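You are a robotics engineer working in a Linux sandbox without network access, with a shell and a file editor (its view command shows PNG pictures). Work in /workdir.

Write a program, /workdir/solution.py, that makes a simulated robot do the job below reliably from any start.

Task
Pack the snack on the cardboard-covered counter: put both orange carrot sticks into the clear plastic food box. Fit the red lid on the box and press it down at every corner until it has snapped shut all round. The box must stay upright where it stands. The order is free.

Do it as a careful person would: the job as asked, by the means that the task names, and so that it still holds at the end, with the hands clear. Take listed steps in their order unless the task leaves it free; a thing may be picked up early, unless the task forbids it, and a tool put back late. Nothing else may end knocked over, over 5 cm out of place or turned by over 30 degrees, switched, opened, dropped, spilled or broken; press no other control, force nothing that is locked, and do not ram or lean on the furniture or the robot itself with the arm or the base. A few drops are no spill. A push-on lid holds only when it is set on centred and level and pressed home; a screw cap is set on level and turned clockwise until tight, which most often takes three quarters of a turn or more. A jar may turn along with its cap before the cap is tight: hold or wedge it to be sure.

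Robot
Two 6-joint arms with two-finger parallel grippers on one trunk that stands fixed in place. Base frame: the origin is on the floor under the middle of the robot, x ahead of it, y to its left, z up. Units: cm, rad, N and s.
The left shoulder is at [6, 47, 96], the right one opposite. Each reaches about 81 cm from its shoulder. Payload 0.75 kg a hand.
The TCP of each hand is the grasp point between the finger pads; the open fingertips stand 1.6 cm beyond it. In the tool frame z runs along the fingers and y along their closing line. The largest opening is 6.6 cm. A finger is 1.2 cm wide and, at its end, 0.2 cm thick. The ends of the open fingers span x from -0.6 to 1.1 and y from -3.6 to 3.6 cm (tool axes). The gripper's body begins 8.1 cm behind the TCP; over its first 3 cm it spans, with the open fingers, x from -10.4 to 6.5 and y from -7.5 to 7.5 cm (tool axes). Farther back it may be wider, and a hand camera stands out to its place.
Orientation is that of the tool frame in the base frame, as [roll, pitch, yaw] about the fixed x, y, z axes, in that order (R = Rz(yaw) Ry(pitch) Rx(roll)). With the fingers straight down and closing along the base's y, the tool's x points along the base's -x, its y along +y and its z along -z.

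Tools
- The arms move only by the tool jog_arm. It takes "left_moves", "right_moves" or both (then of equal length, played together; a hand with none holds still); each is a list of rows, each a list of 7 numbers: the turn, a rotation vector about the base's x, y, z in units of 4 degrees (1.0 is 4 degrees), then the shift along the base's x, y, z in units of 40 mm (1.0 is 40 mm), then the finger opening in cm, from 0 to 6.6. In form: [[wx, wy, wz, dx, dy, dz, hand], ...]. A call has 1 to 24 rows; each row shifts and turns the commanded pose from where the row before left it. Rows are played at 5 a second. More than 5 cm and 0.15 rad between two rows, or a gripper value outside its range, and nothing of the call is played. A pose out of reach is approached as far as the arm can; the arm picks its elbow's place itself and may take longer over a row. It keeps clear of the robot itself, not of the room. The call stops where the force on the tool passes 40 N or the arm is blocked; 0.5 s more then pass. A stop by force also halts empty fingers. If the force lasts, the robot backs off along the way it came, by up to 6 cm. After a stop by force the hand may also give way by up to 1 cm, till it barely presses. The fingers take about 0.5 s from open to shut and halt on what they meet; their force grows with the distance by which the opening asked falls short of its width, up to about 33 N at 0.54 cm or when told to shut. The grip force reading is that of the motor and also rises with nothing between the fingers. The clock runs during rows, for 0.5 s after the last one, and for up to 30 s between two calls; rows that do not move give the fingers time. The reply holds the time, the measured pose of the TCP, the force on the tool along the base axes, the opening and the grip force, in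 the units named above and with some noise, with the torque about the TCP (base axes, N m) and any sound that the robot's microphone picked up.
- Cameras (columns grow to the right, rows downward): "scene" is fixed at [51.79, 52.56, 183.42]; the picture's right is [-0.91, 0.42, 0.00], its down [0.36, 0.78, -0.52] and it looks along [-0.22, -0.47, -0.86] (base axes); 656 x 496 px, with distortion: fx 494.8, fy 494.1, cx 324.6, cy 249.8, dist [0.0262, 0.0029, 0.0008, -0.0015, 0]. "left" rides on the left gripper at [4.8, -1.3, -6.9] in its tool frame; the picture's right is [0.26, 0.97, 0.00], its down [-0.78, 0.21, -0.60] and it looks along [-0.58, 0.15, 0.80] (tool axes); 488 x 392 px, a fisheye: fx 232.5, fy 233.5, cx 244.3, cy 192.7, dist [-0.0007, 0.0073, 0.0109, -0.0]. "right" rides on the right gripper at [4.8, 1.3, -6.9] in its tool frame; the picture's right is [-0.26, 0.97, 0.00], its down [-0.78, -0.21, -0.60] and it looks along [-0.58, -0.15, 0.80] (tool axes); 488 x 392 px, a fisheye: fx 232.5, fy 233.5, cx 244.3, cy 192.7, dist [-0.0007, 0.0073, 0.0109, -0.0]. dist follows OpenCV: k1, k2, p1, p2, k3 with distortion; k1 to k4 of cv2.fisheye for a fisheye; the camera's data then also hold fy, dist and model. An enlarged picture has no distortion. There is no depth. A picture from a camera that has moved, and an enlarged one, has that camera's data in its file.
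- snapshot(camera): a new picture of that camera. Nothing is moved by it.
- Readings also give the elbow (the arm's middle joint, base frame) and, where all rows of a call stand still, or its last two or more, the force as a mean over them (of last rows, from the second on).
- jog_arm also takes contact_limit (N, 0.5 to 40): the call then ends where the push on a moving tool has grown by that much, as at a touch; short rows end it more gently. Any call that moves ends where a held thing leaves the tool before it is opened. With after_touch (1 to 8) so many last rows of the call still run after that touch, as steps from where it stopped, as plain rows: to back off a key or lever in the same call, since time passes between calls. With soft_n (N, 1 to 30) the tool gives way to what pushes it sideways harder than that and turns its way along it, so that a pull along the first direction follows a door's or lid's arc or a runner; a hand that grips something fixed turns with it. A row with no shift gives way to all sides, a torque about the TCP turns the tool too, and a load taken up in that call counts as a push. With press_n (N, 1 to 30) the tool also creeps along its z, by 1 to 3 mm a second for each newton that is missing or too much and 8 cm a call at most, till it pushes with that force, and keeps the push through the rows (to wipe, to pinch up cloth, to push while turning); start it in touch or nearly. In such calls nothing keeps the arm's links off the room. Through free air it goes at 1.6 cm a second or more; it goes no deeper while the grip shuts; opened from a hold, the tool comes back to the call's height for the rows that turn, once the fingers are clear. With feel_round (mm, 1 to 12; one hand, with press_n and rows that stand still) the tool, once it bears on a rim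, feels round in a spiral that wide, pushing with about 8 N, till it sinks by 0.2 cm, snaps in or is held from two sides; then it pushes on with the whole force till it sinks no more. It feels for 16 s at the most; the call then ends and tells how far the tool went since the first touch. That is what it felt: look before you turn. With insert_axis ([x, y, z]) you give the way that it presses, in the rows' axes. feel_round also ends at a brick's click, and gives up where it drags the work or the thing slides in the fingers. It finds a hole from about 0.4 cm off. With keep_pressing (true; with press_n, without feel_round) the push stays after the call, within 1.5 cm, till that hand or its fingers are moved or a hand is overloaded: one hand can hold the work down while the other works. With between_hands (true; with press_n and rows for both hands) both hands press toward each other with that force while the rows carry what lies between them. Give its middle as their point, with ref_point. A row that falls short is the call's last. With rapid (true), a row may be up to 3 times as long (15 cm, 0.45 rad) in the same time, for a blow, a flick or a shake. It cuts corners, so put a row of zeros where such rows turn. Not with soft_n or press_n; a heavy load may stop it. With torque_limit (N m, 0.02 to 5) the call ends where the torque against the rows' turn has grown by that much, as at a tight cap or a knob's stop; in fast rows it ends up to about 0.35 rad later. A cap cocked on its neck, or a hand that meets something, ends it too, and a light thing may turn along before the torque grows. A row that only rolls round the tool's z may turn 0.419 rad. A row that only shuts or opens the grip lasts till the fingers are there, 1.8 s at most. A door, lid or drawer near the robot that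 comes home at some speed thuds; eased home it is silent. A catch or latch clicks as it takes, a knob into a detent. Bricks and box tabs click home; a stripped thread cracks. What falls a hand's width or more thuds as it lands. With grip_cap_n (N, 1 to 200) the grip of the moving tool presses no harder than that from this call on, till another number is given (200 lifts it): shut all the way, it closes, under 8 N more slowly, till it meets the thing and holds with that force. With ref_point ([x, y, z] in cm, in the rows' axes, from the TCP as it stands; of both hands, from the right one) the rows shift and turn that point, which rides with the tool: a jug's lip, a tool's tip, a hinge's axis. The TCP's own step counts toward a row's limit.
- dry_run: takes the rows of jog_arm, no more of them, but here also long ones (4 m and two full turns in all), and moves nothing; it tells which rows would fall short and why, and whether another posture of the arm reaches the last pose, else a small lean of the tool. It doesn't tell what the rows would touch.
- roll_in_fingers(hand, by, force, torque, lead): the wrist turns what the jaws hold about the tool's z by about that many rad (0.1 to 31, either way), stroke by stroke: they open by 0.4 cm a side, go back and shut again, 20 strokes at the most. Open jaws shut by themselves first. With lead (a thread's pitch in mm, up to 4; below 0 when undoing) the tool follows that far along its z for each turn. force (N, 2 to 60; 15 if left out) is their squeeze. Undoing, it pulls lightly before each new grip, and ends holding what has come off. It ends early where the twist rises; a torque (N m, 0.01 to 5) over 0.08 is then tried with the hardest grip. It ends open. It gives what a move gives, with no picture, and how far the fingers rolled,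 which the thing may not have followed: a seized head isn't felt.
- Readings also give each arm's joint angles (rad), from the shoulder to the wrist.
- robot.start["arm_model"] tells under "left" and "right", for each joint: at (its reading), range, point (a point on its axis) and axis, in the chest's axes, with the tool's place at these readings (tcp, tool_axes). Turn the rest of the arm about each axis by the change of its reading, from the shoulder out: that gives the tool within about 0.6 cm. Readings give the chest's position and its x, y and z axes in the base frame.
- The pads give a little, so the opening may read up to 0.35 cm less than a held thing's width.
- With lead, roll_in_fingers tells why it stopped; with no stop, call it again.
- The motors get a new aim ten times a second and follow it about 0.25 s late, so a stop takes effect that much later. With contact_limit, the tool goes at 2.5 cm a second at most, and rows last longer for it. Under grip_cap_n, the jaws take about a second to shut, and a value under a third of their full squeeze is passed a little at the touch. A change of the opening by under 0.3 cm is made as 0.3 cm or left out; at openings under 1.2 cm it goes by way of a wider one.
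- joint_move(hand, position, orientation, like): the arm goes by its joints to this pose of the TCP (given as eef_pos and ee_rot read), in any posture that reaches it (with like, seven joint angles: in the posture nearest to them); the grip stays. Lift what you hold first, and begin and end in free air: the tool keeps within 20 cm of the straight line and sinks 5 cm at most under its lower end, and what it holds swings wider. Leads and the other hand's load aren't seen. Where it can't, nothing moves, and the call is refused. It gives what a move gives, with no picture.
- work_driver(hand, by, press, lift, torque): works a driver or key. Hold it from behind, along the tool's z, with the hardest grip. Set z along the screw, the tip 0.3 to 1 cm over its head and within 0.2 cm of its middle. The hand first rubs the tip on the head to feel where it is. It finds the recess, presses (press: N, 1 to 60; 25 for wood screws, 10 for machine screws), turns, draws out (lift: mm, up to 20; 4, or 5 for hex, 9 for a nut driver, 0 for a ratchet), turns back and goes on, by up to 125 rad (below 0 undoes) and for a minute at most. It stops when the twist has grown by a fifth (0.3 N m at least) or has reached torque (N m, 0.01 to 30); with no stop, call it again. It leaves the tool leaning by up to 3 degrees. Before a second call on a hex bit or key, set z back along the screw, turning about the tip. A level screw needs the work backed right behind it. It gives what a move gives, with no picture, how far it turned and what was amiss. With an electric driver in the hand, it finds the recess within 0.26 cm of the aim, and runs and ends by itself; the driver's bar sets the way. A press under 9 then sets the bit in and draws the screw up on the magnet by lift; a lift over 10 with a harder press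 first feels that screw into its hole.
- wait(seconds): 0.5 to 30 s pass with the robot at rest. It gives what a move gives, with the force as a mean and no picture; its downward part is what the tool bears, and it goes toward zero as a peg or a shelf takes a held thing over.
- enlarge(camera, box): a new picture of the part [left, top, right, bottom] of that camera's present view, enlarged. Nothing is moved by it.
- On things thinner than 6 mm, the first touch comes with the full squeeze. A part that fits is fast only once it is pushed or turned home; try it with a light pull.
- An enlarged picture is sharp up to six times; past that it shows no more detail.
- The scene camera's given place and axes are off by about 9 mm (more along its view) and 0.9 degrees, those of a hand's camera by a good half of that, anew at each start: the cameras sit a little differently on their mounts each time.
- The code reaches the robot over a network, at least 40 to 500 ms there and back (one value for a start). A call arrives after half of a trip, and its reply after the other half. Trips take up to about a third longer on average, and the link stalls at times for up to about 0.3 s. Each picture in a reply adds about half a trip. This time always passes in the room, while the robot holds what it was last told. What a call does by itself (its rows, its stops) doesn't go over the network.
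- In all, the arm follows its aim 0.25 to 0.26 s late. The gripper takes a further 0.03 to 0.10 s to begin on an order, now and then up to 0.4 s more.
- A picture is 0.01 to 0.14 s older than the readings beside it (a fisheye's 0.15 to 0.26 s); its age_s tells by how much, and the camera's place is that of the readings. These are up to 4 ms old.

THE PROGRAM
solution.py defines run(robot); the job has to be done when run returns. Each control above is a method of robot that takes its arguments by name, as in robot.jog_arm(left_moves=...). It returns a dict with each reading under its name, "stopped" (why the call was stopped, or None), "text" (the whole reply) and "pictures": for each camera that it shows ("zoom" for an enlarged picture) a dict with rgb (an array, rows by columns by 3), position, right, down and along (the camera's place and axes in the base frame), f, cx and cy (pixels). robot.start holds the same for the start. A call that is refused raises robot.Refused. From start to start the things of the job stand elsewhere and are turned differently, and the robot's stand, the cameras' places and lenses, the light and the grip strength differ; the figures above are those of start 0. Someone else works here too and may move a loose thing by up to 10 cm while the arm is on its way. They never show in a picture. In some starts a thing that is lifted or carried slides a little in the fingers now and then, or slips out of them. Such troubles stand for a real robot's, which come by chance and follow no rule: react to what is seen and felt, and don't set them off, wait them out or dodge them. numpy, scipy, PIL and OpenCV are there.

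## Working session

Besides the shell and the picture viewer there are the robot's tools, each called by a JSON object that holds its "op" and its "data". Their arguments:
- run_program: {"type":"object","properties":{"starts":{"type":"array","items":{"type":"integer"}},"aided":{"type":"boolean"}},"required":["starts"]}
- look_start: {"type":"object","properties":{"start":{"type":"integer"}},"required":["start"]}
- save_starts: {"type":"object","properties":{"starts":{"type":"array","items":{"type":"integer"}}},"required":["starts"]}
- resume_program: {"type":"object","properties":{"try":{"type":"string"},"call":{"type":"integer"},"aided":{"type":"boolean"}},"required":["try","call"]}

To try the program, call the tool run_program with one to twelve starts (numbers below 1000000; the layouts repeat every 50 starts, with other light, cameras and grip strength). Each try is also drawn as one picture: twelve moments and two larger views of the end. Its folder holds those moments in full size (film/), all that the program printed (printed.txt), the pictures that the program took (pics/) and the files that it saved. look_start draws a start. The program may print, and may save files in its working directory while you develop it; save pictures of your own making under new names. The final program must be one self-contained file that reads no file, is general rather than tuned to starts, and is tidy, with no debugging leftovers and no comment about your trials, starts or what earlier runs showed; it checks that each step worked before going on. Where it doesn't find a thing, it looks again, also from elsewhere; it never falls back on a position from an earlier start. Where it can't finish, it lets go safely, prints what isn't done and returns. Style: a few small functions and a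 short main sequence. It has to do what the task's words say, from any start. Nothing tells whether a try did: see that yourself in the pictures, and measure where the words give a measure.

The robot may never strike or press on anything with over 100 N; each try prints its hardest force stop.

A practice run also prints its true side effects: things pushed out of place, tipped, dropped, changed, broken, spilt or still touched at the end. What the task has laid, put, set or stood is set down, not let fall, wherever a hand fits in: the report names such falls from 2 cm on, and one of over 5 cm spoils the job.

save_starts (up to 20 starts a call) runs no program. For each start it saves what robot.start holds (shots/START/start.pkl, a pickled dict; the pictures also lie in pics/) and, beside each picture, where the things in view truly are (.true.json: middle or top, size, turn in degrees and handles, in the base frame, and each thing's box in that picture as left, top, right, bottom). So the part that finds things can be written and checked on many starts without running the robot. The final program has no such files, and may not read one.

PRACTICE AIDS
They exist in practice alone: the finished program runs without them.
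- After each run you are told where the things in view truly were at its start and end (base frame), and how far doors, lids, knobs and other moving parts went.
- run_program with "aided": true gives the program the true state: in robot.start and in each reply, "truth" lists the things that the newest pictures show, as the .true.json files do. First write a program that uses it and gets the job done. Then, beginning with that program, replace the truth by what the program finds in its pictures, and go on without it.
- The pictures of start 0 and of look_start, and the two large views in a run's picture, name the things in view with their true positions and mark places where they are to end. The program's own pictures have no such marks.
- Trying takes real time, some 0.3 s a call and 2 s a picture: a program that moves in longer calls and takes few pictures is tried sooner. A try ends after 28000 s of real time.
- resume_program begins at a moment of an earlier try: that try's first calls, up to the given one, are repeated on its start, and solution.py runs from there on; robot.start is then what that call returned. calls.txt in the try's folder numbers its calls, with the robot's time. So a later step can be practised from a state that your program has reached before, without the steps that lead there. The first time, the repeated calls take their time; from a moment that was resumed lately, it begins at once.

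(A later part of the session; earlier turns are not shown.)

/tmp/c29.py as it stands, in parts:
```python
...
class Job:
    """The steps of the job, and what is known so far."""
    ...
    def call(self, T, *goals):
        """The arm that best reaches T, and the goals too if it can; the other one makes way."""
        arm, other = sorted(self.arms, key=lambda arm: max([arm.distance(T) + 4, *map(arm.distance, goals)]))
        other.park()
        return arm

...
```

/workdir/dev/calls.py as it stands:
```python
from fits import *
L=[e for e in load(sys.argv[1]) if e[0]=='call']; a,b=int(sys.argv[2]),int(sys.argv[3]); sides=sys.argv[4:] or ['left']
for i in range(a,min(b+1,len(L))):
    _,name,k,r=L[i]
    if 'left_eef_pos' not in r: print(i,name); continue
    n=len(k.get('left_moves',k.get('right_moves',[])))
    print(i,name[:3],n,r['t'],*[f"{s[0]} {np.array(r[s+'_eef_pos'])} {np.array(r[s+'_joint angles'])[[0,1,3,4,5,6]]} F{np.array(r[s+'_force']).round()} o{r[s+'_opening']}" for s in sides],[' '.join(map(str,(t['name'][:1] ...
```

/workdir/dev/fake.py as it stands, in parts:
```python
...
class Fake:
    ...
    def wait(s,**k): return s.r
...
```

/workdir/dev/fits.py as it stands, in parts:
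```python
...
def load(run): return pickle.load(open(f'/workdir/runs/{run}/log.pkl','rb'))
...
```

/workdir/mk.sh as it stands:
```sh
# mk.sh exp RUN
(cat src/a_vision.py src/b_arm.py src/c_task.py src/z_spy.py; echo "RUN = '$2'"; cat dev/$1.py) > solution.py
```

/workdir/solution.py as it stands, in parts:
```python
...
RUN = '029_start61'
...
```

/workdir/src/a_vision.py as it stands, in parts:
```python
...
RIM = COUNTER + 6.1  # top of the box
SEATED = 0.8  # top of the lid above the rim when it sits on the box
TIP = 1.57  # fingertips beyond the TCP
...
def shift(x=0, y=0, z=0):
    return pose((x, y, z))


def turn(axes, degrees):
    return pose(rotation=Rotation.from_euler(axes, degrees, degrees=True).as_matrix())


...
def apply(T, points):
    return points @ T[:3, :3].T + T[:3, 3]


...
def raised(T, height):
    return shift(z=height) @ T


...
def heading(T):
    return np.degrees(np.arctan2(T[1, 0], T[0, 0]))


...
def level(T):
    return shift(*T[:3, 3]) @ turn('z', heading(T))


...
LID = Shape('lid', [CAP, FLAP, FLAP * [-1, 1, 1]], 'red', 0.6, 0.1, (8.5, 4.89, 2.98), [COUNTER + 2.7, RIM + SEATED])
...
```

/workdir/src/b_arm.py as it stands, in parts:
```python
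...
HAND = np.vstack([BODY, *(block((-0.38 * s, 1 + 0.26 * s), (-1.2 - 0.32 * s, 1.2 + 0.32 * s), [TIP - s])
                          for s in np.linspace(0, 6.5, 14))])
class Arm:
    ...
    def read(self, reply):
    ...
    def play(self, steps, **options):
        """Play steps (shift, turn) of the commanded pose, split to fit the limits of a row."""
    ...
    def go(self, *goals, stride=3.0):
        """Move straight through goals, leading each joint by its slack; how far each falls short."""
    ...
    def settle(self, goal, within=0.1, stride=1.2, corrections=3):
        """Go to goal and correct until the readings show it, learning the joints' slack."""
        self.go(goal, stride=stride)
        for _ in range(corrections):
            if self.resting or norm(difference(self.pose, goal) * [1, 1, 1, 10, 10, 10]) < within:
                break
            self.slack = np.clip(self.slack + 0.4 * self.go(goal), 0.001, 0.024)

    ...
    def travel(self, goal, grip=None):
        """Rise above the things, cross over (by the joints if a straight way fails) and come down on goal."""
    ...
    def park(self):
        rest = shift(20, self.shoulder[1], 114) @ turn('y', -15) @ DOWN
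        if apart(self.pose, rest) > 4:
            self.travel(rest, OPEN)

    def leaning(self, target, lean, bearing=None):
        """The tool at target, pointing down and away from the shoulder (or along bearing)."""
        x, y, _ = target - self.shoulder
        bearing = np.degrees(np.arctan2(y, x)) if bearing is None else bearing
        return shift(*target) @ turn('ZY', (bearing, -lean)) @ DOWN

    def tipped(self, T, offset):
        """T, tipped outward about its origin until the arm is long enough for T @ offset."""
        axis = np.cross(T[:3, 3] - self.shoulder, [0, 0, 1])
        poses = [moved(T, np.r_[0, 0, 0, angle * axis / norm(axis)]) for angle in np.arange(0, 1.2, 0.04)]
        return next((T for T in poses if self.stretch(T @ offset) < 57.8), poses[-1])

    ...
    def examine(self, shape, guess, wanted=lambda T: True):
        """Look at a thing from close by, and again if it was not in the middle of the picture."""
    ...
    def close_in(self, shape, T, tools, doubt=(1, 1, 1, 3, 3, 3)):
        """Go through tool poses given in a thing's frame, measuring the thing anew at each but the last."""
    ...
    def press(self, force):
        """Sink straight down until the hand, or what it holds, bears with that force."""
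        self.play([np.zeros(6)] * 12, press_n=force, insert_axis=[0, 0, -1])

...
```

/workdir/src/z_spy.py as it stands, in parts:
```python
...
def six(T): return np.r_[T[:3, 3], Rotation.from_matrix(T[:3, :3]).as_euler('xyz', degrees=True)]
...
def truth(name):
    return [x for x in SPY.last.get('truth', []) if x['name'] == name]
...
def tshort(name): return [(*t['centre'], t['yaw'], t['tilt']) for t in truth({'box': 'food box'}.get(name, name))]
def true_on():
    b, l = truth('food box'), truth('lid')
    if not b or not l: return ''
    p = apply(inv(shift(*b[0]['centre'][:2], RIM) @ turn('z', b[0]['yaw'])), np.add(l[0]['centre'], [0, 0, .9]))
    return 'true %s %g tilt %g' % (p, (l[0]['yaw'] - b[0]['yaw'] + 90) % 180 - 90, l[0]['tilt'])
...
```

```bash
cd /workdir; cat dev/h.sh; for r in runs/025* runs/026* runs/029*; do python3 - $r <<'E'
import sys,re
L=open(sys.argv[1]+'/out.txt').read().split('\n')
plan=''
g=0
for i,l in enumerate(L):
    if 'lid plan' in l: plan=l[10:]; g=0
    if l.startswith('  goal'):
        g+=1
        if g==5:
            s=[x for x in L[i+1:i+5] if x.startswith('  see')]
            f=lambda x: re.sub(r' +',' ',x[6:])
            print(sys.argv[1][5:], plan, 'end', '+' if l.split('[')[1].strip().startswith('-') else '-', '|', ' | '.join(map(f,s)))
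E
done
```

```text
# h.sh RUN... : hooking summary
for r in "$@"; do echo "== $r"; grep "see \|goal\|^!\|lid plan\|held lid\|gripped\|^  box" /workdir/runs/$r/out.txt | sed 's/  */ /g; s/\[ /[/g; s/ \]/]/g; s/, /,/g' | awk '/goal/{n++; next} /lid plan/{n=0} {if (!($1=="see" && n>0 && n<3)) print ($1=="see"?n:""), $0}' | cut -c1-130; done
025_start0  0 -2 180 [180, 180] True end - | [ 0.69 -0.25 1.83 -9.56 -0.02 -0.35] 0.92 true [-0.02 0.1 1.5 ] 0 tilt 10 54 | [ 0.64 -0.64 1.15 0.48 -0.17 -0.38] 0.98 true [-0.1 -0.02 0.9 ] 0 tilt 0 57
025_start1  -28 2 0 [0, 0] True end - | [ 0.28 -0.31 1.76 -9.21 0.11 0.14] 0.92 true [ 0.08 -0.12 1.6 ] 0 tilt 10 56 | [ 0.22 -0.58 1.29 -2.56 -2.63 0.28] 0.96 true [ 0.08 -0.12 1.2 ] 0 tilt 4 59
025_start16  -20 0 0 [0, 0] True end - | [ 0.51 -0.39 1.85 -9.54 0.1 -0.4 ] 0.96 true [ 0.08 -0.12 1.6 ] 1 tilt 10 57 | [ 0.53 -0.73 1.05 -0.07 0.47 -1.14] 0.99 true [-0. 0. 0.9] 0 tilt 0 60
025_start20  28 0 180 [180, 180] True end + | [-0.47 -0.5 1.7 -9.41 0.84 1.12] 0.92 true [-0.01 0.58 1.5 ] 0 tilt 9 60 | [-0.13 -2.19 1.07 -0.15 0.18 5.3 ] 0.99 true [ 0.05 -0.09 0.9 ] 0 tilt 0 63
025_start27  0 0 180 [180, 180] True end + | [-0.27 -0.24 1.68 -9.26 -0.32 0.02] 0.88 true [0.08 0.21 1.5 ] 1 tilt 9 54 | [-0.28 -0.98 1.02 0.02 0.05 -1.24] 0.97 true [0. 0. 0.9] 0 tilt 0 57
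025_start33  0 0 180 [180, 180] True end + | [-0.32 -0.46 1.69 -9.73 -0.1 -0.08] 0.87 true [0.01 0.1 1.8 ] 0 tilt 9 55 | [-0.36 -0.81 0.84 -0.43 0.33 0.07] 0.95 true [-0.01 -0.1 0.9 ] 0 tilt 0 58
025_start8  -20 0 180 [0, 0] True end - | [ 0.59 -0.19 1.69 -8.85 0.11 -0.37] 0.93 true [-0. -0.14 1.6 ] -1 tilt 9 66 | [ 0.28 -1.4 0.94 0.12 -0.05 -3.37] 0.98 true [ 0.01 -0.14 0.9 ] 0 tilt 0 69
025_start9  -28 0 0 [0, 0] True end - | [ 0.57 -0.35 1.63 -9.16 0.22 -0.32] 0.95 true [-0.03 0.22 1.5 ] 0 tilt 10 58 | [ 0.54 -0.67 0.93 0.61 0.22 -0.41] 0.97 true [0. 0. 0.9] 0 tilt 0 61
026_start52  0 0 180 [180, 180] True end + | [-0.46 -0.25 1.65 -9.42 -0.25 0.15] 0.88 true [-0.09 -0.11 1.6 ] 0 tilt 9 241 | [-0.37 -1.26 0.97 -0.04 0.07 -0.49] 0.96 true [-0.02 0.1 0.9 ] 0 tilt 0 244
026_start53  0 0 180 [180, 180] True end + | [-0.67 -0.36 1.81 -8.85 -0.73 0.04] 0.93 true [-0. 0.36 1.8 ] 2 tilt 9 245 | [-0.8 -0.55 1.46 -6.08 -3.04 -0.27] 0.98 true [-0.06 0.28 1.5 ] 2 tilt 7 248
026_start53  0 0 180 [180, 180] True end + | [-0.55 -0.48 1.56 -9.71 -0.39 0.17] 0.94 true [0.03 0.22 1.7 ] -1 tilt 10 338 | [-0.65 -0.79 0.87 0.06 -0.12 0.61] 0.95 true [-0. 0. 0.9] 0 tilt 0 341
026_start54  0 0 180 [180, 180] True end - | [ 0.61 -0.59 1.6 -10.06 -0.55 0.27] 0.95 true [-0.04 -0.14 1.5 ] -1 tilt 11 152 | [ 0.56 -1.01 0.9 0.86 -0.74 0.94] 0.96 true [0. 0. 0.9] 1 tilt 0 155
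026_start56  0 0 180 [180, 180] True end + | [-0.38 -0.33 1.74 -9.66 -1.8 0.01] 0.92 true [ 0.1 -0.44 1.6 ] 3 tilt 10 175 | [-0.4 -1.58 0.98 0.13 -0.03 -1.49] 0.98 true [0. 0. 0.9] 0 tilt 0 178
026_start63  -28 0 180 [180, 180] True end - | [ 0.65 -0.38 1.91 -9.5 -0.36 -0.75] 0.85 true [-0.03 0.09 1.6 ] 0 tilt 10 229 | [ 0.68 -0.79 1.08 -0. 0.18 -0.67] 0.91 true [0. 0. 0.9] 0 tilt 0 232
026_start64  -20 0 0 [0, 0] True end - | [ 0.43 -0.42 1.61 -9.21 0.42 -0.4 ] 0.96 true [-0.04 -0.09 1.5 ] 0 tilt 10 151 | [ 0.41 -0.73 1.03 0.66 0.4 -0.62] 0.97 true [0.04 0.09 0.9 ] 0 tilt 0 154
029_start53  0 0 180 [180, 180] True end + | [-0.65 -0.42 1.7 -9.6 -0.14 0.01] 0.94 true [-0.02 0.14 1.8 ] 0 tilt 10 154 | [-0.71 -0.78 0.87 0.06 0.06 0.23] 0.95 true [-0.06 -0.08 0.9 ] 0 tilt 0 157
029_start57  0 0 180 [180, 180] True end + | [-0.46 -0.39 1.78 -9.41 -0.4 -0.2 ] 0.90 true [-0.01 -0.2 1.9 ] 0 tilt 10 174 | [-0.51 -0.59 1.13 -2.67 -2.71 -0.31] 0.97 true [ 0.1 -0.1 1.2] 0 tilt 4 177
029_start60  0 0 180 [180, 180] True end + | [-0.47 -0.3 1.61 -9.38 -0.23 -0.11] 0.89 true [-0.08 0.4 1.5 ] -1 tilt 9 143 | [-0.41 -1.62 1.02 -0.32 0.01 2.14] 1.00 true [0. 0. 0.9] 0 tilt 0 146
029_start61  0 0 180 [180, 180] True end + | [-0.37 -0.4 1.36 -9.45 -0.3 0.14] 0.87 true [-0.1 -0.1 1.4] 0 tilt 9 151 | [-0.41 -0.74 0.78 -0.14 0.18 0.23] 0.91 true [0. 0. 0.9] 0 tilt 0 154
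029_start62  -20 0 0 [0, 0] True end - | [ 0.34 -0.38 1.69 -9.12 0.04 0.46] 0.94 true [-0.04 0.13 1.5 ] 1 tilt 10 139 | [ 0.27 -0.67 1.31 -2.57 -2.39 0.65] 0.97 true [-0.09 0.05 1.2 ] 1 tilt 4 142
029_start63  -28 -2 180 [180, 180] True end - | [ 0.75 -0.38 2.03 -9.14 0.05 -0.4 ] 0.92 true [0.03 0.22 1.8 ] 0 tilt 10 220 | [ 0.67 -0.67 1.42 -2.46 -2.77 -0.26] 0.97 true [-0.03 0.09 1.2 ] 0 tilt 4 223
029_start65  0 0 180 [180, 180] True end + | [-0.54 -0.37 2. -8.95 -0.6 0.68] 0.89 true [ 0.03 -0.3 1.8 ] 2 tilt 8 151 | [-0.58 -0.54 1.54 -6.92 -1. 0.22] 0.97 true [ 0.02 -0.2 1.3 ] 2 tilt 7 154
029_start65  0 0 180 [180, 180] True end + | [-0.53 -0.4 1.87 -9.55 0.25 0.59] 0.89 true [ 0.01 -0.1 1.6 ] 1 tilt 9 242 | [-0.48 -0.7 1.07 -0.45 -0.02 0.28] 0.94 true [-0.01 0.1 0.9 ] 0 tilt 0 245
029_start67  0 0 180 [180, 180] True end + | [-0.42 -0.37 1.95 -9.29 -0.18 0.2 ] 0.88 true [ 0.08 -0.21 1.9 ] 1 tilt 9 186 | [-0.51 -0.69 1.27 -3.02 -2.7 -0.11] 0.99 true [ 0.1 -0.01 1.2 ] 1 tilt 4 189
```

```bash
cd /workdir; python3 - <<'E'
import pickle,glob,numpy as np
for r in sorted(glob.glob('runs/029*')+glob.glob('runs/026*')+glob.glob('runs/025*')):
    L=[e for e in pickle.load(open(r+'/log.pkl','rb')) if e[0]=='call']
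    last=None; out=[]; first=None
    for i,e in enumerate(L):
        b=[t for t in e[3].get('truth',[]) if t['name']=='food box']
        if not b: continue
        c=np.array(b[0]['centre'][:2])
        if first is None: first=c
        if last is not None and np.linalg.norm(c-last)>0.25: out.append('%d:%.1f'%(i,np.linalg.norm(c-last)))
        last=c
    print(r[5:], 'total %.1f'%np.linalg.norm(last-first), ' '.join(out))
E
cat > dev/exp_nudge.py <<'E'
def resume(robot):
    first = pickle.load(open('/workdir/runs/%s/log.pkl' % RUN, 'rb'))[0][3]
    robot.start = first
    job = Job(robot)
    r = robot.wait(seconds=0.5)
    for a in job.arms: a.read(r)
    t = [x for x in r['truth'] if x['name'] == 'food box'][0]
    job.box = shift(*t['centre'][:2], RIM) @ turn('z', t['yaw'])
    return job
def nudge(arm, lid, point, way, depth):
    tip = shift(-0.5, 0, -TIP)
    tool = arm.tipped(arm.leaning(apply(lid, np.array([*point, -1.0])), 10), tip) @ tip
    tool = inv(lid) @ tool
    hand = apply(tool, HAND); hand = hand[hand[:, 2] < 0.1]
    front = ((hand[:, :2] - point) @ way).max()
    back = shift(*(-way * (front + 1.2))) @ tool
    arm.travel(lid @ raised(back, 5), 0)
    lid = arm.close_in(LID, lid, [raised(back, 5), back])
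    print('! before', '%.1f' % front, true_on(), tshort('food box'))
    for d in depth:
        arm.go(lid @ shift(*way * (1.2 + d)) @ back, stride=0.4)
        print('!  pushed', d, true_on(), tshort('food box'))
    arm.go(lid @ back, lid @ raised(back, 6), stride=1.5)
    print('! after', true_on(), tshort('food box'))
    return lid
def _run(robot):
    job = resume(robot); arm = job.call(job.box)
    lid = arm.examine(LID, raised(job.box, SEATED + .3))
    print('! lid', six(lid), true_on(), arm.side)
    if (inv(lid) @ shift(*HOLDER))[1, 3] > 0: lid = lid @ turn('z', 180)
    lid = nudge(arm, lid, np.array([4.5, 4.89]), np.array([0, -1.]), (0, .4, .8))
    if truth('lid')[0]['tilt'] > 1:
        lid = nudge(arm, lid, np.array([-8.52, 0]), np.array([1., 0]), (0, .4, .8))
E
grep -B12 "see .* 223$" runs/029_start63/out.txt | grep "find\|plan"; grep "find lid" runs/029_start{63,57,62,67,65}/out.txt runs/025_start1/out.txt runs/026_start53/out.txt | cut -c1-150
```

```text
025_start0 total 1.0 52:0.5
025_start1 total 0.6 49:0.3 54:0.5 55:0.4
025_start16 total 0.9 55:0.5 56:0.4
025_start20 total 2.3 58:0.4 59:0.9 61:0.6 62:0.4
025_start27 total 1.0 52:0.7 55:0.5
025_start33 total 1.0 48:0.3 53:0.6 54:0.4 75:0.3
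025_start8 total 1.3 59:0.4 67:0.4 68:0.6
025_start9 total 0.8 56:0.4
026_start52 total 1.6 84:0.3 233:0.5 239:0.4 240:0.3 242:0.4 282:0.4 296:0.4
026_start53 total 1.6 237:0.4 240:0.4 243:0.4 244:0.3 271:0.4 333:0.6 336:0.6
026_start54 total 0.4 147:0.3 150:0.4 151:0.3 200:0.3 201:0.3 211:0.5
026_start56 total 0.9 118:0.4 168:0.3 173:0.7 176:0.3 177:0.4 213:0.4
026_start57 total 0.2 
026_start60 total 0.3 50:0.3
026_start61 total 0.4 
026_start62 total 0.1 
026_start63 total 1.2 86:0.4 87:0.3 172:0.3 222:0.3 227:0.5 228:0.3 268:0.3
026_start64 total 0.6 49:0.3 94:0.3 149:0.4 150:0.3
029_start53 total 0.8 45:0.4 146:0.4 152:0.3 153:0.3 171:0.3
029_start57 total 0.8 166:0.4 167:0.3 172:0.5 173:0.4
029_start60 total 4.8 136:0.4 141:0.6 142:0.4 144:0.3 145:0.5 195:0.9 196:4.8
029_start61 total 1.6 143:0.3 146:0.3 149:0.5 150:0.3 190:0.3 191:0.4
029_start62 total 1.2 134:0.3 137:0.5 138:0.3
029_start63 total 19.5 218:0.7 219:0.3 273:19.4 274:0.5 276:0.3 278:0.5
029_start65 total 1.3 149:0.8 179:0.4 240:0.6
029_start67 total 1.1 83:0.3 184:0.5 185:0.4
runs/029_start63/out.txt:find lid [ 38.05 -29.47  92.88   0.     0.    89.6 ] right 172 332.0
runs/029_start63/out.txt:find lid [ 45.75 -11.91  98.36   0.     0.   159.22] right 251 448.6
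runs/029_start63/out.txt:find lid [ 38.3  -30.21  97.36   0.     0.    87.67] right 281 501.9
runs/029_start63/out.txt:find lid [ 41.46 -28.45  98.39   0.     0.    88.35] right 292 534.5
runs/029_start63/out.txt:find lid [ 41.14 -28.78  98.     0.     0.    88.59] right 303 561.8
runs/029_start63/out.txt:find lid [ 38.3  -30.2   97.37   0.     0.    87.66] right 308 580.1
runs/029_start63/out.txt:find lid [ 41.45 -28.44  98.38   0.     0.    88.36] right 319 613.0
runs/029_start63/out.txt:find lid [ 41.14 -28.78  98.     0.     0.    88.82] right 330 640.8
runs/029_start63/out.txt:find lid [ 38.3  -30.22  97.35   0.     0.    87.71] right 335 658.3
runs/029_start63/out.txt:find lid [ 41.46 -28.43  98.4    0.     0.    88.35] right 346 689.7
runs/029_start63/out.txt:find lid [ 41.13 -28.74  98.04   0.     0.    88.63] right 357 717.9
runs/029_start57/out.txt:find lid [ 38.15 -21.07  93.88   0.     0.    91.57] right 100 210.3
runs/029_start57/out.txt:find lid [ 36.36 -21.17  93.94   0.     0.    91.31] right 126 263.6
runs/029_start62/out.txt:find lid [ 30.61 -17.14  94.11   0.     0.    89.87] right 88 200.2
runs/029_start67/out.txt:find lid [ 31.72 -17.5   94.66   0.     0.    89.32] right 137 333.7
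runs/029_start65/out.txt:find lid [ 30.63 -22.7   94.81   0.     0.    89.  ] right 99 210.7
runs/029_start65/out.txt:find lid [ 40.5    1.63 100.49   0.     0.    85.73] right 158 307.5
runs/029_start65/out.txt:find lid [ 30.01 -21.9   94.47   0.     0.    93.46] right 192 360.9
runs/025_start1/out.txt:find lid [ 35.14 -27.5   93.61   0.     0.    90.81] right 8 35.5
runs/026_start53/out.txt:find lid [ 39.52 -22.21  91.26   0.     0.    88.89] right 199 383.3
runs/026_start53/out.txt:find lid [ 45.1   -1.23  97.52   0.     0.   124.2 ] right 252 452.9
runs/026_start53/out.txt:find lid [ 38.91 -20.75  91.28   0.     0.    89.84] right 286 500.0
```

```bash
cd /workdir; python3 - <<'E'
s=open('dev/exp_nudge.py').read()
s=s.replace("""    job = resume(robot); arm = job.call(job.box)
""","""    job = resume(robot); job.arms[0].park(); arm = job.arms[1]
    head = float(re.findall(r'watch \\[(.*)\\]', open('/workdir/runs/%s/out.txt' % RUN).read())[0].split()[-1])
""").replace("if (inv(lid) @ shift(*HOLDER))[1, 3] > 0: lid","if np.cos(np.radians(heading(lid) - head)) < 0: lid")
open('dev/exp_nudge.py','w').write(s)
E
sh mk.sh exp_nudge 029_start63; python3 -c "import solution"
```

```text
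(no output)
```

{"op": "resume_program", "data": {"try": "029_start63", "call": 223, "aided": true}}

```text
start 63: the program ran to its end; ended at 426 s after 13 calls; force stops 0; side effects: none; picture: runs/032_start63/film.png
truly, at the start (base frame, cm): carrot stick middle [45.1, 15.4, 92.0], turned 32.0 degrees; food box middle [47.5, -9.7, 94.5], turned -20.0 degrees; carrot stick middle [44.2, 24.9, 92.0], turned 99.0 degrees; lid middle [41.0, -27.0, 93.3], turned -90.0 degrees; left door hinge middle [66.8, 42.0, 93.8], slid to -0.0 (shut 0.0, open 0.8); battery pack middle [61.9, 1.0, 94.1], turned -90.0 degrees
truly, at the end (base frame, cm): carrot stick middle [48.3, -11.0, 92.4], turned -18.0 degrees; food box middle [48.0, -10.7, 94.5], turned -20.0 degrees; lid middle [48.0, -10.6, 97.9], turned -20.0 degrees; battery pack middle [61.9, 1.0, 94.1], turned -90.0 degrees; cordless driver trigger middle [73.1, -1.8, 94.1], slid to -0.0 (shut 0.0, open 0.8); cordless driver middle [72.1, -0.8, 94.1], turned -90.0 degrees; outer right hinge screw middle [64.7, 13.6, 94.6], slid to 0.0 (shut 0.0, open 1.2); driver bit middle [77.5, -9.1, 94.1], turned to -0.0 degrees (shut 0.0, open 360.0); right door hinge middle [66.8, 16.0, 93.8], slid to -0.0 (shut 0.0, open 0.8); inner right hinge screw middle [64.7, 18.4, 94.6], slid to 0.0 (shut 0.0, open 1.2); quartz offcut middle [72.0, -35.0, 92.5], turned -93.0 degrees; laser distance meter middle [90.0, -2.0, 92.8], turned -82.0 degrees; hinged cabinet door middle [74.0, 29.0, 92.4], turned -90.0 degrees
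truly, parts that move: left door hinge slides from 0 (shut) to 8 (open) mm: -0 at the start, -0 to -0 on the way, -0 at the end; cordless driver trigger slides from 0 (shut) to 8 (open) mm: -0 at the start, -0 to -0 on the way, -0 at the end; outer right hinge screw slides from 0 (shut) to 12 (open) mm: 0 at the start, 0 to 0 on the way, 0 at the end; driver bit turns from 0 (shut) to 360 (open) degrees: -0 at the start, -0 to -0 on the way, -0 at the end; inner right hinge screw slides from 0 (shut) to 12 (open) mm: 0 at the start, 0 to 0 on the way, 0 at the end; right door hinge slides from 0 (shut) to 8 (open) mm: -0 at the start, -0 to -0 on the way, -0 at the end
CRASH
! lid [ 48.44 -10.71  98.79  -3.57  -4.98 -20.19] true [-0.03  0.09  1.2 ] 0 tilt 4 right
```

```bash
cd /workdir; tail -12 runs/032_start63/out.txt | cut -c1-200
```

```text
  close lid [ 48.36 -10.53  98.5   -3.45  -4.76 -19.62] 0.40 [(48.0, -10.6, 97.9, -20.0, 4)]
Traceback (most recent call last):
  File "solution.py", line 936, in run
    try: _run(Spy(robot))
         ~~~~^^^^^^^^^^^^
  File "solution.py", line 983, in _run
    lid = nudge(arm, lid, np.array([4.5, 4.89]), np.array([0, -1.]), (0, .4, .8))
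  File "solution.py", line 969, in nudge
    lid = arm.close_in(LID, lid, [raised(back, 5), back])
  File "solution.py", line 522, in close_in
    raise Trouble(f'the {shape.name} is no longer where it was')
<run_path>.Trouble: the lid is no longer where it was
```

```bash
cd /workdir; python3 - <<'E'
s=open('dev/exp_nudge.py').read()
s=s.replace("""    arm.travel(lid @ raised(back, 5), 0)
    lid = arm.close_in(LID, lid, [raised(back, 5), back])
""","""    over = shift(*-point * 0.8, 6) @ tool
    arm.travel(lid @ over, 0)
    lid = level(arm.close_in(LID, lid, [over, raised(back, 3)]))
    arm.settle(lid @ back)
""").replace("tool = inv(lid) @ tool","lid = level(lid); tool = inv(lid) @ tool")
open('dev/exp_nudge.py','w').write(s)
E
sh mk.sh exp_nudge 029_start63; python3 -c "import solution"
```

```text
(no output)
```

{"op": "resume_program", "data": {"try": "029_start63", "call": 223, "aided": true}}

```text
start 63: the program ran to its end; ended at 435 s after 20 calls; force stops 1, the hardest at 40 N; side effects: none; picture: runs/033_start63/film.png
truly, at the start (base frame, cm): carrot stick middle [45.1, 15.4, 92.0], turned 32.0 degrees; food box middle [47.5, -9.7, 94.5], turned -20.0 degrees; carrot stick middle [44.2, 24.9, 92.0], turned 99.0 degrees; lid middle [41.0, -27.0, 93.3], turned -90.0 degrees; left door hinge middle [66.8, 42.0, 93.8], slid to -0.0 (shut 0.0, open 0.8); battery pack middle [61.9, 1.0, 94.1], turned -90.0 degrees
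truly, at the end (base frame, cm): carrot stick middle [48.3, -11.0, 92.4], turned -18.0 degrees; food box middle [48.0, -10.7, 94.5], turned -20.0 degrees; lid middle [48.0, -10.6, 97.9], turned -20.0 degrees; battery pack middle [61.9, 1.0, 94.1], turned -90.0 degrees; cordless driver trigger middle [73.1, -1.8, 94.1], slid to -0.0 (shut 0.0, open 0.8); cordless driver middle [72.1, -0.8, 94.1], turned -90.0 degrees; outer right hinge screw middle [64.7, 13.6, 94.6], slid to 0.0 (shut 0.0, open 1.2); driver bit middle [77.5, -9.1, 94.1], turned to -0.0 degrees (shut 0.0, open 360.0); right door hinge middle [66.8, 16.0, 93.8], slid to -0.0 (shut 0.0, open 0.8); inner right hinge screw middle [64.7, 18.4, 94.6], slid to 0.0 (shut 0.0, open 1.2); quartz offcut middle [72.0, -35.0, 92.5], turned -93.0 degrees; distance meter measure button middle [89.8, -0.8, 94.4], slid to -0.0 (shut 0.0, open 0.3); distance meter clear button middle [89.5, 1.7, 94.4], slid to -0.0 (shut 0.0, open 0.3); laser distance meter middle [90.0, -2.0, 92.8], turned -82.0 degrees; hinged cabinet door middle [74.0, 29.0, 92.4], turned -90.0 degrees; cabinet knob middle [96.7, 10.3, 93.2], turned -97.0 degrees
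truly, parts that move: left door hinge slides from 0 (shut) to 8 (open) mm: -0 at the start, -0 to -0 on the way, -0 at the end; outer right hinge screw slides from 0 (shut) to 12 (open) mm: 0 at the start, 0 to 0 on the way, 0 at the end; inner right hinge screw slides from 0 (shut) to 12 (open) mm: 0 at the start, 0 to 0 on the way, 0 at the end; right door hinge slides from 0 (shut) to 8 (open) mm: -0 at the start, -0 to -0 on the way, -0 at the end; cordless driver trigger slides from 0 (shut) to 8 (open) mm: -0 at the start, -0 to -0 on the way, -0 at the end; driver bit turns from 0 (shut) to 360 (open) degrees: -0 at the start, -0 to -0 on the way, -0 at the end; distance meter measure button slides from 0 (shut) to 3 (open) mm: -0 at the start, -0 to -0 on the way, -0 at the end; distance meter clear button slides from 0 (shut) to 3 (open) mm: -0 at the start, -0 to -0 on the way, -0 at the end
CRASH
! lid [ 48.44 -10.7   98.8   -3.65  -4.94 -20.13] true [-0.03  0.09  1.2 ] 0 tilt 4 right
! before 2.2 true [-0.03  0.09  1.2 ] 0 tilt 4 [(48.0, -10.7, 94.5, -20.0, 0)]
```

```bash
cd /workdir; tail -5 runs/033_start63/out.txt | cut -c1-300; python3 dev/calls.py 033_start63 8 20 right | cut -c1-200
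```

```text
    self.play([difference(a, b) for a, b in zip(aims, aims[1:])])
    ~~~~~~~~~^^^^^^^^^^^^^^^^^^^^^^^^^^^^^^^^^^^^^^^^^^^^^^^^^^^^
  File "solution.py", line 411, in play
    raise Trouble(f'the {self.side} arm was stopped: {stopped}')
<run_path>.Trouble: the right arm was stopped: stopped in row 3 (right hand): the force on the tool passed its limit at 40 N (the readings are from after the stop); the commanded pose is now the measured one
8 jog 2 420.9 r [ 49.55 -10.4  105.2 ] [ 0.7   0.45  1.03 -0.01  1.21  0.02] F[-19. -16.  -8.] o0.0 ['f 48.0 -10.7 94.5 -20 0', 'l 48.0 -10.6 97.9 -20 4'] 
9 jog 2 421.9 r [ 49.64 -10.31 105.26] [ 0.7   0.45  1.03 -0.01  1.21  0.02] F[7. 6. 1.] o0.0 ['f 48.0 -10.7 94.5 -20 0', 'l 48.0 -10.6 97.9 -20 4'] 
10 wai 0 423.0 r [ 49.64 -10.3  105.28] [ 0.7   0.45  1.03 -0.01  1.21  0.02] F[8. 7. 2.] o0.0 ['f 48.0 -10.7 94.5 -20 0', 'l 48.0 -10.6 97.9 -20 4'] 
11 snapshot
12 jog 9 425.7 r [ 54.76  -4.58 102.07] [ 0.75  0.74  0.67 -0.12  1.19  0.04] F[-11. -12.  -2.] o0.0 ['f 48.0 -10.7 94.5 -20 0', 'l 48.0 -10.6 97.9 -20 4'] 
13 jog 2 426.8 r [ 54.62  -4.53 101.79] [ 0.75  0.74  0.67 -0.12  1.2   0.05] F[-24. -24. -10.] o0.0 ['f 48.0 -10.7 94.5 -20 0', 'l 48.0 -10.6 97.9 -20 4'] 
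14 jog 2 427.8 r [ 54.59  -4.37 102.  ] [ 0.75  0.76  0.64 -0.12  1.21  0.04] F[-12. -12.  -3.] o0.0 ['f 48.0 -10.7 94.5 -20 0', 'l 48.0 -10.6 97.9 -20 4'] 
15 jog 2 428.9 r [ 54.64  -4.31 101.94] [ 0.75  0.76  0.64 -0.12  1.21  0.04] F[18. 18.  9.] o0.0 ['f 48.0 -10.7 94.5 -20 0', 'l 48.0 -10.6 97.9 -20 4'] 
16 jog 4 430.5 r [54.65 -4.65 99.03] [ 0.72  0.77  0.69 -0.01  1.19  0.02] F[-1.  1.  6.] o0.0 ['f 48.0 -10.7 94.5 -20 0', 'l 48.0 -10.6 97.9 -20 4'] 
17 jog 2 431.5 r [55.2  -4.46 99.64] [ 0.72  0.8   0.62 -0.01  1.22  0.02] F[-27. -23.  -9.] o0.0 ['f 48.0 -10.7 94.5 -20 0', 'l 48.0 -10.6 97.9 -20 4'] 
18 jog 2 432.5 r [55.15 -4.56 98.87] [ 0.72  0.8   0.64 -0.01  1.2   0.02] F[24. 18.  8.] o0.0 ['f 48.0 -10.7 94.5 -20 0', 'l 48.0 -10.6 97.9 -20 4'] 
19 jog 2 433.5 r [54.98 -4.54 98.75] [ 0.72  0.8   0.64 -0.01  1.21  0.02] F[25. 22.  4.] o0.0 ['f 48.0 -10.7 94.5 -20 0', 'l 48.0 -10.6 97.9 -20 4'] 
20 jog 5 434.7 r [54.91 -4.72 98.68] [ 0.71  0.79  0.66 -0.    1.21  0.02] F[3. 2. 3.] o0.0 ['f 48.0 -10.7 94.5 -20 0', 'l 48.0 -10.6 97.9 -20 4'] stopped in row 3 (right hand): the force on the tool 
```

View /workdir/runs/033_start63/film.png

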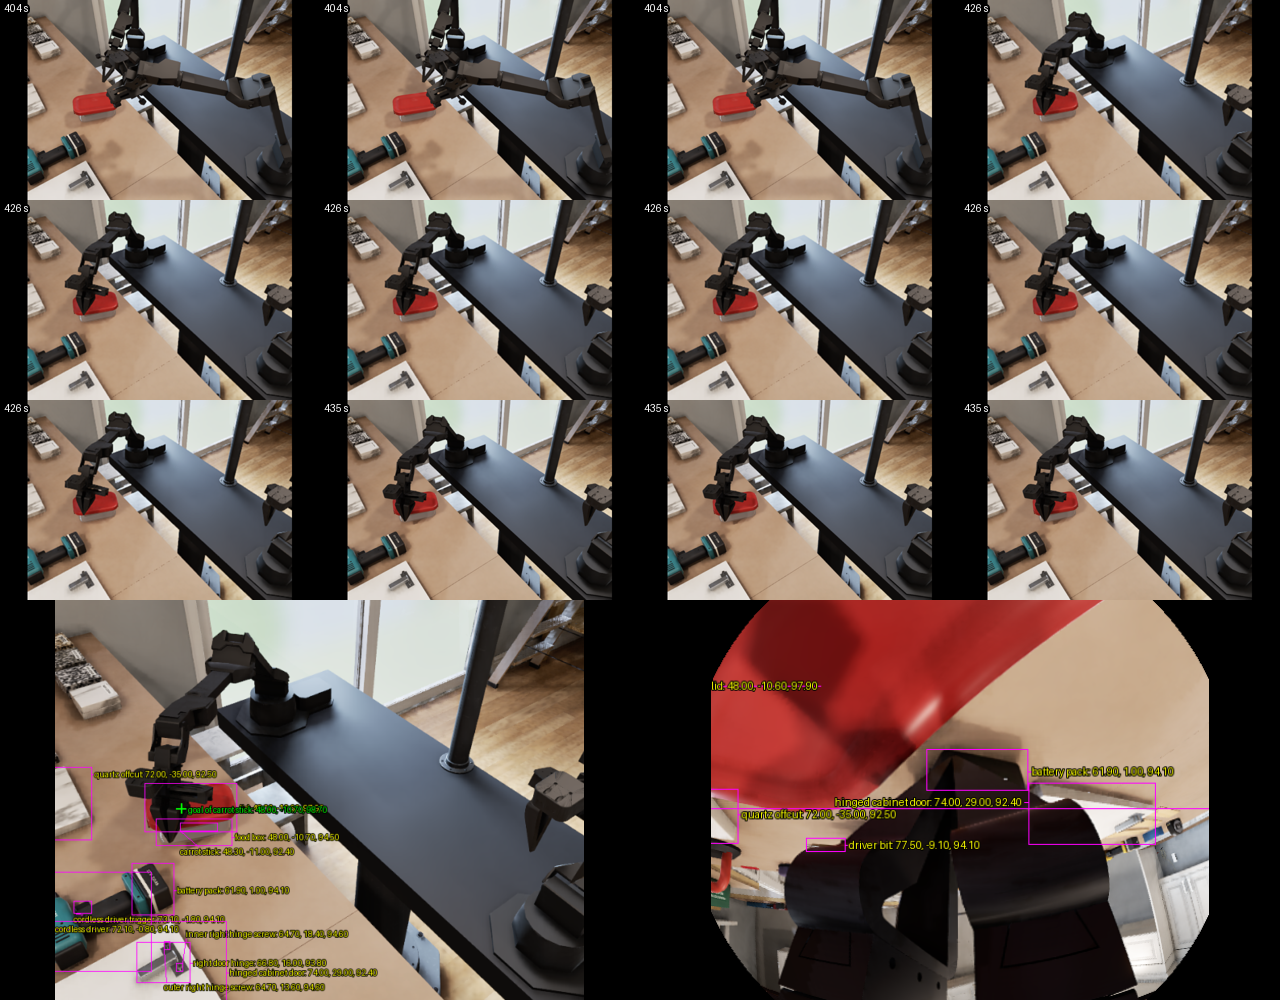

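```bash
cd /workdir; grep "pressed" runs/029_start63/out.txt | cut -c1-220; cat > dev/exp_high.py <<'E'
def resume(robot):
    first = pickle.load(open('/workdir/runs/%s/log.pkl' % RUN, 'rb'))[0][3]
    robot.start = first
    job = Job(robot)
    r = robot.wait(seconds=0.5)
    for a in job.arms: a.read(r)
    t = [x for x in r['truth'] if x['name'] == 'food box'][0]
    job.box = shift(*t['centre'][:2], RIM) @ turn('z', t['yaw'])
    return job
def _run(robot):
    job = resume(robot); job.arms[0].park(); arm = job.arms[1]
    head = float(re.findall(r'watch \[(.*)\]', open('/workdir/runs/%s/out.txt' % RUN).read())[0].split()[-1])
    lid = arm.examine(LID, raised(job.box, SEATED + .3))
    print('! lid', six(lid), true_on(), arm.side)
    if np.cos(np.radians(heading(lid) - head)) < 0: lid = lid @ turn('z', 180)
    for x, y, f in ((5.2, -1.8, 4), (5.2, -1.8, 8), (5.2, -1.8, 12), (0, 0, 12), (5.2, -1.8, 20)):
        lid = press(arm, lid, x, y, f)
        print('!', x, y, f, true_on(), arm.snapped, tshort('food box'))
        if arm.snapped: break
E
sh mk.sh exp_high 029_start63; python3 -c "import solution"
```

```text
  pressed 0 0 [   0.23    0.19   -0.44  174.6    18.34 -121.15] [14.4, 10.9, 20.1] [(48.1, -10.5, 97.9, -20.0, 4)] [(48.1, -10.6, 94.5, -20.0, 0)]
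  pressed 0 0 [   0.06    0.23   -0.46  175.17   19.75 -120.92] [9.9, 8.3, 29.5] [(48.1, -10.5, 97.9, -20.0, 4)] [(48.1, -10.6, 94.5, -20.0, 0)]
```

{"op": "resume_program", "data": {"try": "029_start63", "call": 223, "aided": true}}

```text
start 63: the program ran to its end; ended at 495 s after 66 calls; force stops 0; side effects: none; picture: runs/034_start63/film.png
truly, at the start (base frame, cm): carrot stick middle [45.1, 15.4, 92.0], turned 32.0 degrees; food box middle [47.5, -9.7, 94.5], turned -20.0 degrees; carrot stick middle [44.2, 24.9, 92.0], turned 99.0 degrees; lid middle [41.0, -27.0, 93.3], turned -90.0 degrees; left door hinge middle [66.8, 42.0, 93.8], slid to -0.0 (shut 0.0, open 0.8); battery pack middle [61.9, 1.0, 94.1], turned -90.0 degrees
truly, at the end (base frame, cm): carrot stick middle [48.5, -10.7, 92.4], turned -19.0 degrees; food box middle [48.3, -10.4, 94.5], turned -21.0 degrees; lid middle [48.3, -10.5, 97.6], turned -21.0 degrees; battery pack middle [61.9, 1.0, 94.1], turned -90.0 degrees; cordless driver trigger middle [73.1, -1.8, 94.1], slid to -0.0 (shut 0.0, open 0.8); driver bit middle [77.5, -9.1, 94.1], turned to -0.0 degrees (shut 0.0, open 360.0); cordless driver middle [72.1, -0.8, 94.1], turned -90.0 degrees; quartz offcut middle [72.0, -35.0, 92.5], turned -93.0 degrees; outer right hinge screw middle [64.7, 13.6, 94.6], slid to 0.0 (shut 0.0, open 1.2); right door hinge middle [66.8, 16.0, 93.8], slid to -0.0 (shut 0.0, open 0.8); inner right hinge screw middle [64.7, 18.4, 94.6], slid to 0.0 (shut 0.0, open 1.2); distance meter measure button middle [89.8, -0.8, 94.4], slid to -0.0 (shut 0.0, open 0.3); laser distance meter middle [90.0, -2.0, 92.8], turned -82.0 degrees; distance meter clear button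 middle [89.5, 1.7, 94.4], slid to -0.0 (shut 0.0, open 0.3); suction lifter pump middle [89.5, -35.9, 95.6], slid to -0.0 (shut 0.0, open 1.2); suction lifter middle [92.0, -35.0, 95.9], turned -70.0 degrees
truly, parts that move: left door hinge slides from 0 (shut) to 8 (open) mm: -0 at the start, -0 to -0 on the way, -0 at the end; outer right hinge screw slides from 0 (shut) to 12 (open) mm: 0 at the start, 0 to 0 on the way, 0 at the end; inner right hinge screw slides from 0 (shut) to 12 (open) mm: 0 at the start, 0 to 0 on the way, 0 at the end; right door hinge slides from 0 (shut) to 8 (open) mm: -0 at the start, -0 to -0 on the way, -0 at the end; cordless driver trigger slides from 0 (shut) to 8 (open) mm: -0 at the start, -0 to -0 on the way, -0 at the end; driver bit turns from 0 (shut) to 360 (open) degrees: -0 at the start, -0 to -0 on the way, -0 at the end; distance meter measure button slides from 0 (shut) to 3 (open) mm: -0 at the start, -0 to -0 on the way, -0 at the end; distance meter clear button slides from 0 (shut) to 3 (open) mm: -0 at the start, -0 to -0 on the way, -0 at the end
! lid [ 48.44 -10.7   98.8   -3.55  -4.94 -20.11] true [-0.03  0.09  1.2 ] 0 tilt 4 right
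! 5.2 -1.8 4 true [-0.13  0.06  1.2 ] 0 tilt 4 False [(48.0, -10.7, 94.5, -20.0, 0)]
! 5.2 -1.8 8 true [-0.03  0.09  1.2 ] 0 tilt 4 False [(48.0, -10.7, 94.5, -20.0, 0)]
! 5.2 -1.8 12 true [-0.04  0.09  1.2 ] 1 tilt 4 False [(48.0, -10.7, 94.5, -21.0, 0)]
! 0 0 12 true [-0.09 -0.04  1.2 ] 1 tilt 4 False [(48.2, -10.5, 94.5, -21.0, 0)]
! 5.2 -1.8 20 true [ 0.04 -0.09  0.9 ] 0 tilt 0 False [(48.3, -10.4, 94.5, -21.0, 0)]
```

```bash
cd /workdir; python3 - <<'E'
s=open('dev/exp_nudge.py').read()
s=s.replace("-1.0])), 10), tip) @ tip","-1.0])), 40), tip) @ tip")
open('dev/exp_nudge.py','w').write(s)
E
sh mk.sh exp_nudge 029_start63; python3 -c "import solution"; grep -c "passed its limit" runs/02[5-9]*/out.txt | grep -v ":0"
```

```text
runs/026_start53/out.txt:2
runs/026_start56/out.txt:2
runs/026_start61/out.txt:12
runs/026_start62/out.txt:2
runs/029_start63/out.txt:2
```

{"op": "resume_program", "data": {"try": "029_start63", "call": 223, "aided": true}}

```text
start 63: the program ran to its end; ended at 459 s after 38 calls; force stops 0; side effects: none; picture: runs/035_start63/film.png
truly, at the start (base frame, cm): carrot stick middle [45.1, 15.4, 92.0], turned 32.0 degrees; food box middle [47.5, -9.7, 94.5], turned -20.0 degrees; carrot stick middle [44.2, 24.9, 92.0], turned 99.0 degrees; lid middle [41.0, -27.0, 93.3], turned -90.0 degrees; left door hinge middle [66.8, 42.0, 93.8], slid to -0.0 (shut 0.0, open 0.8); battery pack middle [61.9, 1.0, 94.1], turned -90.0 degrees
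truly, at the end (base frame, cm): carrot stick middle [48.3, -11.0, 92.4], turned -18.0 degrees; food box middle [48.0, -10.7, 94.5], turned -20.0 degrees; lid middle [48.1, -10.7, 97.6], turned -20.0 degrees; battery pack middle [61.9, 1.0, 94.1], turned -90.0 degrees; outer right hinge screw middle [64.7, 13.6, 94.6], slid to 0.0 (shut 0.0, open 1.2); cordless driver trigger middle [73.1, -1.8, 94.1], slid to -0.0 (shut 0.0, open 0.8); inner right hinge screw middle [64.7, 18.4, 94.6], slid to 0.0 (shut 0.0, open 1.2); right door hinge middle [66.8, 16.0, 93.8], slid to -0.0 (shut 0.0, open 0.8); cordless driver middle [72.1, -0.8, 94.1], turned -90.0 degrees; driver bit middle [77.5, -9.1, 94.1], turned to -0.0 degrees (shut 0.0, open 360.0)
truly, parts that move: left door hinge slides from 0 (shut) to 8 (open) mm: -0 at the start, -0 to -0 on the way, -0 at the end; outer right hinge screw slides from 0 (shut) to 12 (open) mm: 0 at the start, 0 to 0 on the way, 0 at the end; inner right hinge screw slides from 0 (shut) to 12 (open) mm: 0 at the start, 0 to 0 on the way, 0 at the end; right door hinge slides from 0 (shut) to 8 (open) mm: -0 at the start, -0 to -0 on the way, -0 at the end; cordless driver trigger slides from 0 (shut) to 8 (open) mm: -0 at the start, -0 to -0 on the way, -0 at the end; driver bit turns from 0 (shut) to 360 (open) degrees: -0 at the start, -0 to -0 on the way, -0 at the end; distance meter measure button slides from 0 (shut) to 3 (open) mm: -0 at the start, -0 to -0 on the way, -0 at the end; distance meter clear button slides from 0 (shut) to 3 (open) mm: -0 at the start, -0 to -0 on the way, -0 at the end
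! lid [ 48.44 -10.7   98.78  -3.49  -5.02 -20.19] true [-0.03  0.09  1.2 ] 0 tilt 4 right
! before 2.8 true [-0.03  0.09  1.2 ] 0 tilt 4 [(48.0, -10.7, 94.5, -20.0, 0)]
!  pushed 0 true [-0.03  0.09  1.2 ] 0 tilt 4 [(48.0, -10.7, 94.5, -20.0, 0)]
!  pushed 0.4 true [-0.03  0.09  1.2 ] 0 tilt 4 [(48.0, -10.7, 94.5, -20.0, 0)]
!  pushed 0.8 true [-0.03  0.09  1.2 ] 0 tilt 4 [(48.0, -10.7, 94.5, -20.0, 0)]
! after true [-0.03  0.09  1.2 ] 0 tilt 4 [(48.0, -10.7, 94.5, -20.0, 0)]
! before 1.3 true [-0.03  0.09  1.2 ] 0 tilt 4 [(48.0, -10.7, 94.5, -20.0, 0)]
!  pushed 0 true [-0.03  0.09  1.2 ] 0 tilt 4 [(48.0, -10.7, 94.5, -20.0, 0)]
!  pushed 0.4 true [-0.03  0.09  1.2 ] 0 tilt 4 [(48.0, -10.7, 94.5, -20.0, 0)]
!  pushed 0.8 true [0.09 0.03 0.9 ] 0 tilt 0 [(48.0, -10.7, 94.5, -20.0, 0)]
! after true [0.09 0.03 0.9 ] 0 tilt 0 [(48.0, -10.7, 94.5, -20.0, 0)]
```

```bash
cd /workdir; cat > dev/exp_drag.py <<'E'
def resume(robot):
    first = pickle.load(open('/workdir/runs/%s/log.pkl' % RUN, 'rb'))[0][3]
    robot.start = first
    job = Job(robot)
    r = robot.wait(seconds=0.5)
    for a in job.arms: a.read(r)
    t = [x for x in r['truth'] if x['name'] == 'food box'][0]
    job.box = shift(*t['centre'][:2], RIM) @ turn('z', t['yaw'])
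    return job
def _run(robot):
    job = resume(robot); job.arms[0].park(); arm = job.arms[1]
    head = float(re.findall(r'watch \[(.*)\]', open('/workdir/runs/%s/out.txt' % RUN).read())[0].split()[-1])
    lid = arm.examine(LID, raised(job.box, SEATED + .3))
    print('! lid', six(lid), true_on(), arm.side)
    if np.cos(np.radians(heading(lid) - head)) < 0: lid = lid @ turn('z', 180)
    for x, y, f, d in ((0, 0, 1, (.7, -.7)), (3, -1, 1, (.7, -.7)), (3, -1, 6, (.7, -.7))):
        tip = shift(-1, 0, -TIP)
        tool = arm.tipped(arm.leaning(apply(lid, np.array([x, y, 0])), 25), tip) @ tip
        arm.travel(raised(tool, 5), 0)
        lid = arm.close_in(LID, lid, [raised(inv(lid) @ tool, height) for height in (5, 0.6)])
        arm.press(f)
        print('! pressed', x, y, f, true_on(), arm.snapped, tshort('food box'))
        step = np.r_[level(lid)[:3, :3] @ [*d, 0], 0, 0, 0] / 6
        for k in range(2):
            p0 = arm.pose
            arm.play([step] * 6, press_n=f, insert_axis=[0, 0, -1])
            print('!  dragged', (inv(level(lid)) @ arm.pose - inv(level(lid)) @ p0)[:3, 3], true_on(), arm.snapped, tshort('food box'))
            if truth('lid')[0]['tilt'] < 1: break
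        arm.go(raised(arm.pose, 5), stride=1.5)
        if truth('lid')[0]['tilt'] < 1: break
E
sh mk.sh exp_drag 029_start63; python3 -c "import solution"; grep -B2 "passed its limit" runs/026_start5[36]/out.txt runs/026_start62/out.txt runs/029_start63/out.txt | grep -v "^--" | cut -c1-170
```

```text
runs/026_start53/out.txt-  laid 1.1 [(45.3, -0.8, 93.6, -55.0, 1), (46.7, -2.2, 92.4, -55.0, 0)] [(46.4, -1.9, 94.5, -55.0, 0)]
runs/026_start53/out.txt-  opened [(45.5, -0.7, 93.6, -56.0, 3), (46.8, -2.1, 92.5, -56.0, 5)] [(46.4, -1.9, 94.5, -55.0, 0)]
runs/026_start53/out.txt:   >> 190 348.3 ['stopped in row 1 (left hand): the force on the tool passed its limit at 40 N (the readings are from after the stop); the comman
runs/026_start53/out.txt:! the left arm was stopped: stopped in row 1 (left hand): the force on the tool passed its limit at 40 N (the readings are from after the stop); 
runs/026_start56/out.txt-  close carrot stick [26.54 28.22 91.8  -0.26 -0.32 85.08] 0.84 [(27.0, 29.1, 92.0, 86.0, 0), (41.2, 7.2, 92.4, -75.0, 0)]
runs/026_start56/out.txt-  close carrot stick [26.71 28.44 92.23  0.06 -0.37 85.15] 0.76 [(27.0, 29.1, 92.0, 86.0, 0), (41.2, 7.2, 92.4, -75.0, 0)]
runs/026_start56/out.txt:   >> 69 141.4 ['stopped in row 1 (left hand): the force on the tool passed its limit at 40 N (the readings are from after the stop); the command
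runs/026_start56/out.txt:! the left arm was stopped: stopped in row 1 (left hand): the force on the tool passed its limit at 40 N (the readings are from after the stop); 
runs/026_start62/out.txt-  close box [34.76  4.5  97.42  0.02 -0.07 26.42] 0.69 [(35.2, 4.9, 94.5, 26.0, 0)]
runs/026_start62/out.txt-  laid 1.08 [(34.3, 4.2, 92.4, -153.0, 1), (35.1, 4.8, 93.5, -154.0, 2)] [(35.2, 4.9, 94.5, 26.0, 0)]
runs/026_start62/out.txt:   >> 86 177.1 ['stopped in row 1 (left hand): the force on the tool passed its limit at 40 N (the readings are from after the stop); the command
runs/026_start62/out.txt:! the left arm was stopped: stopped in row 1 (left hand): the force on the tool passed its limit at 40 N (the readings are from after the stop); 
runs/029_start63/out.txt-! the lid did not sit right 271 479.8
runs/029_start63/out.txt-   >> 273 485.5 ['heard: snap']
runs/029_start63/out.txt:   >> 274 487.0 ['stopped in row 4 (right hand): the force on the tool passed its limit at 42 N (the readings are from after the stop); the comma
runs/029_start63/out.txt:! the right arm was stopped: stopped in row 4 (right hand): the force on the tool passed its limit at 42 N (the readings are from after the stop)
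```

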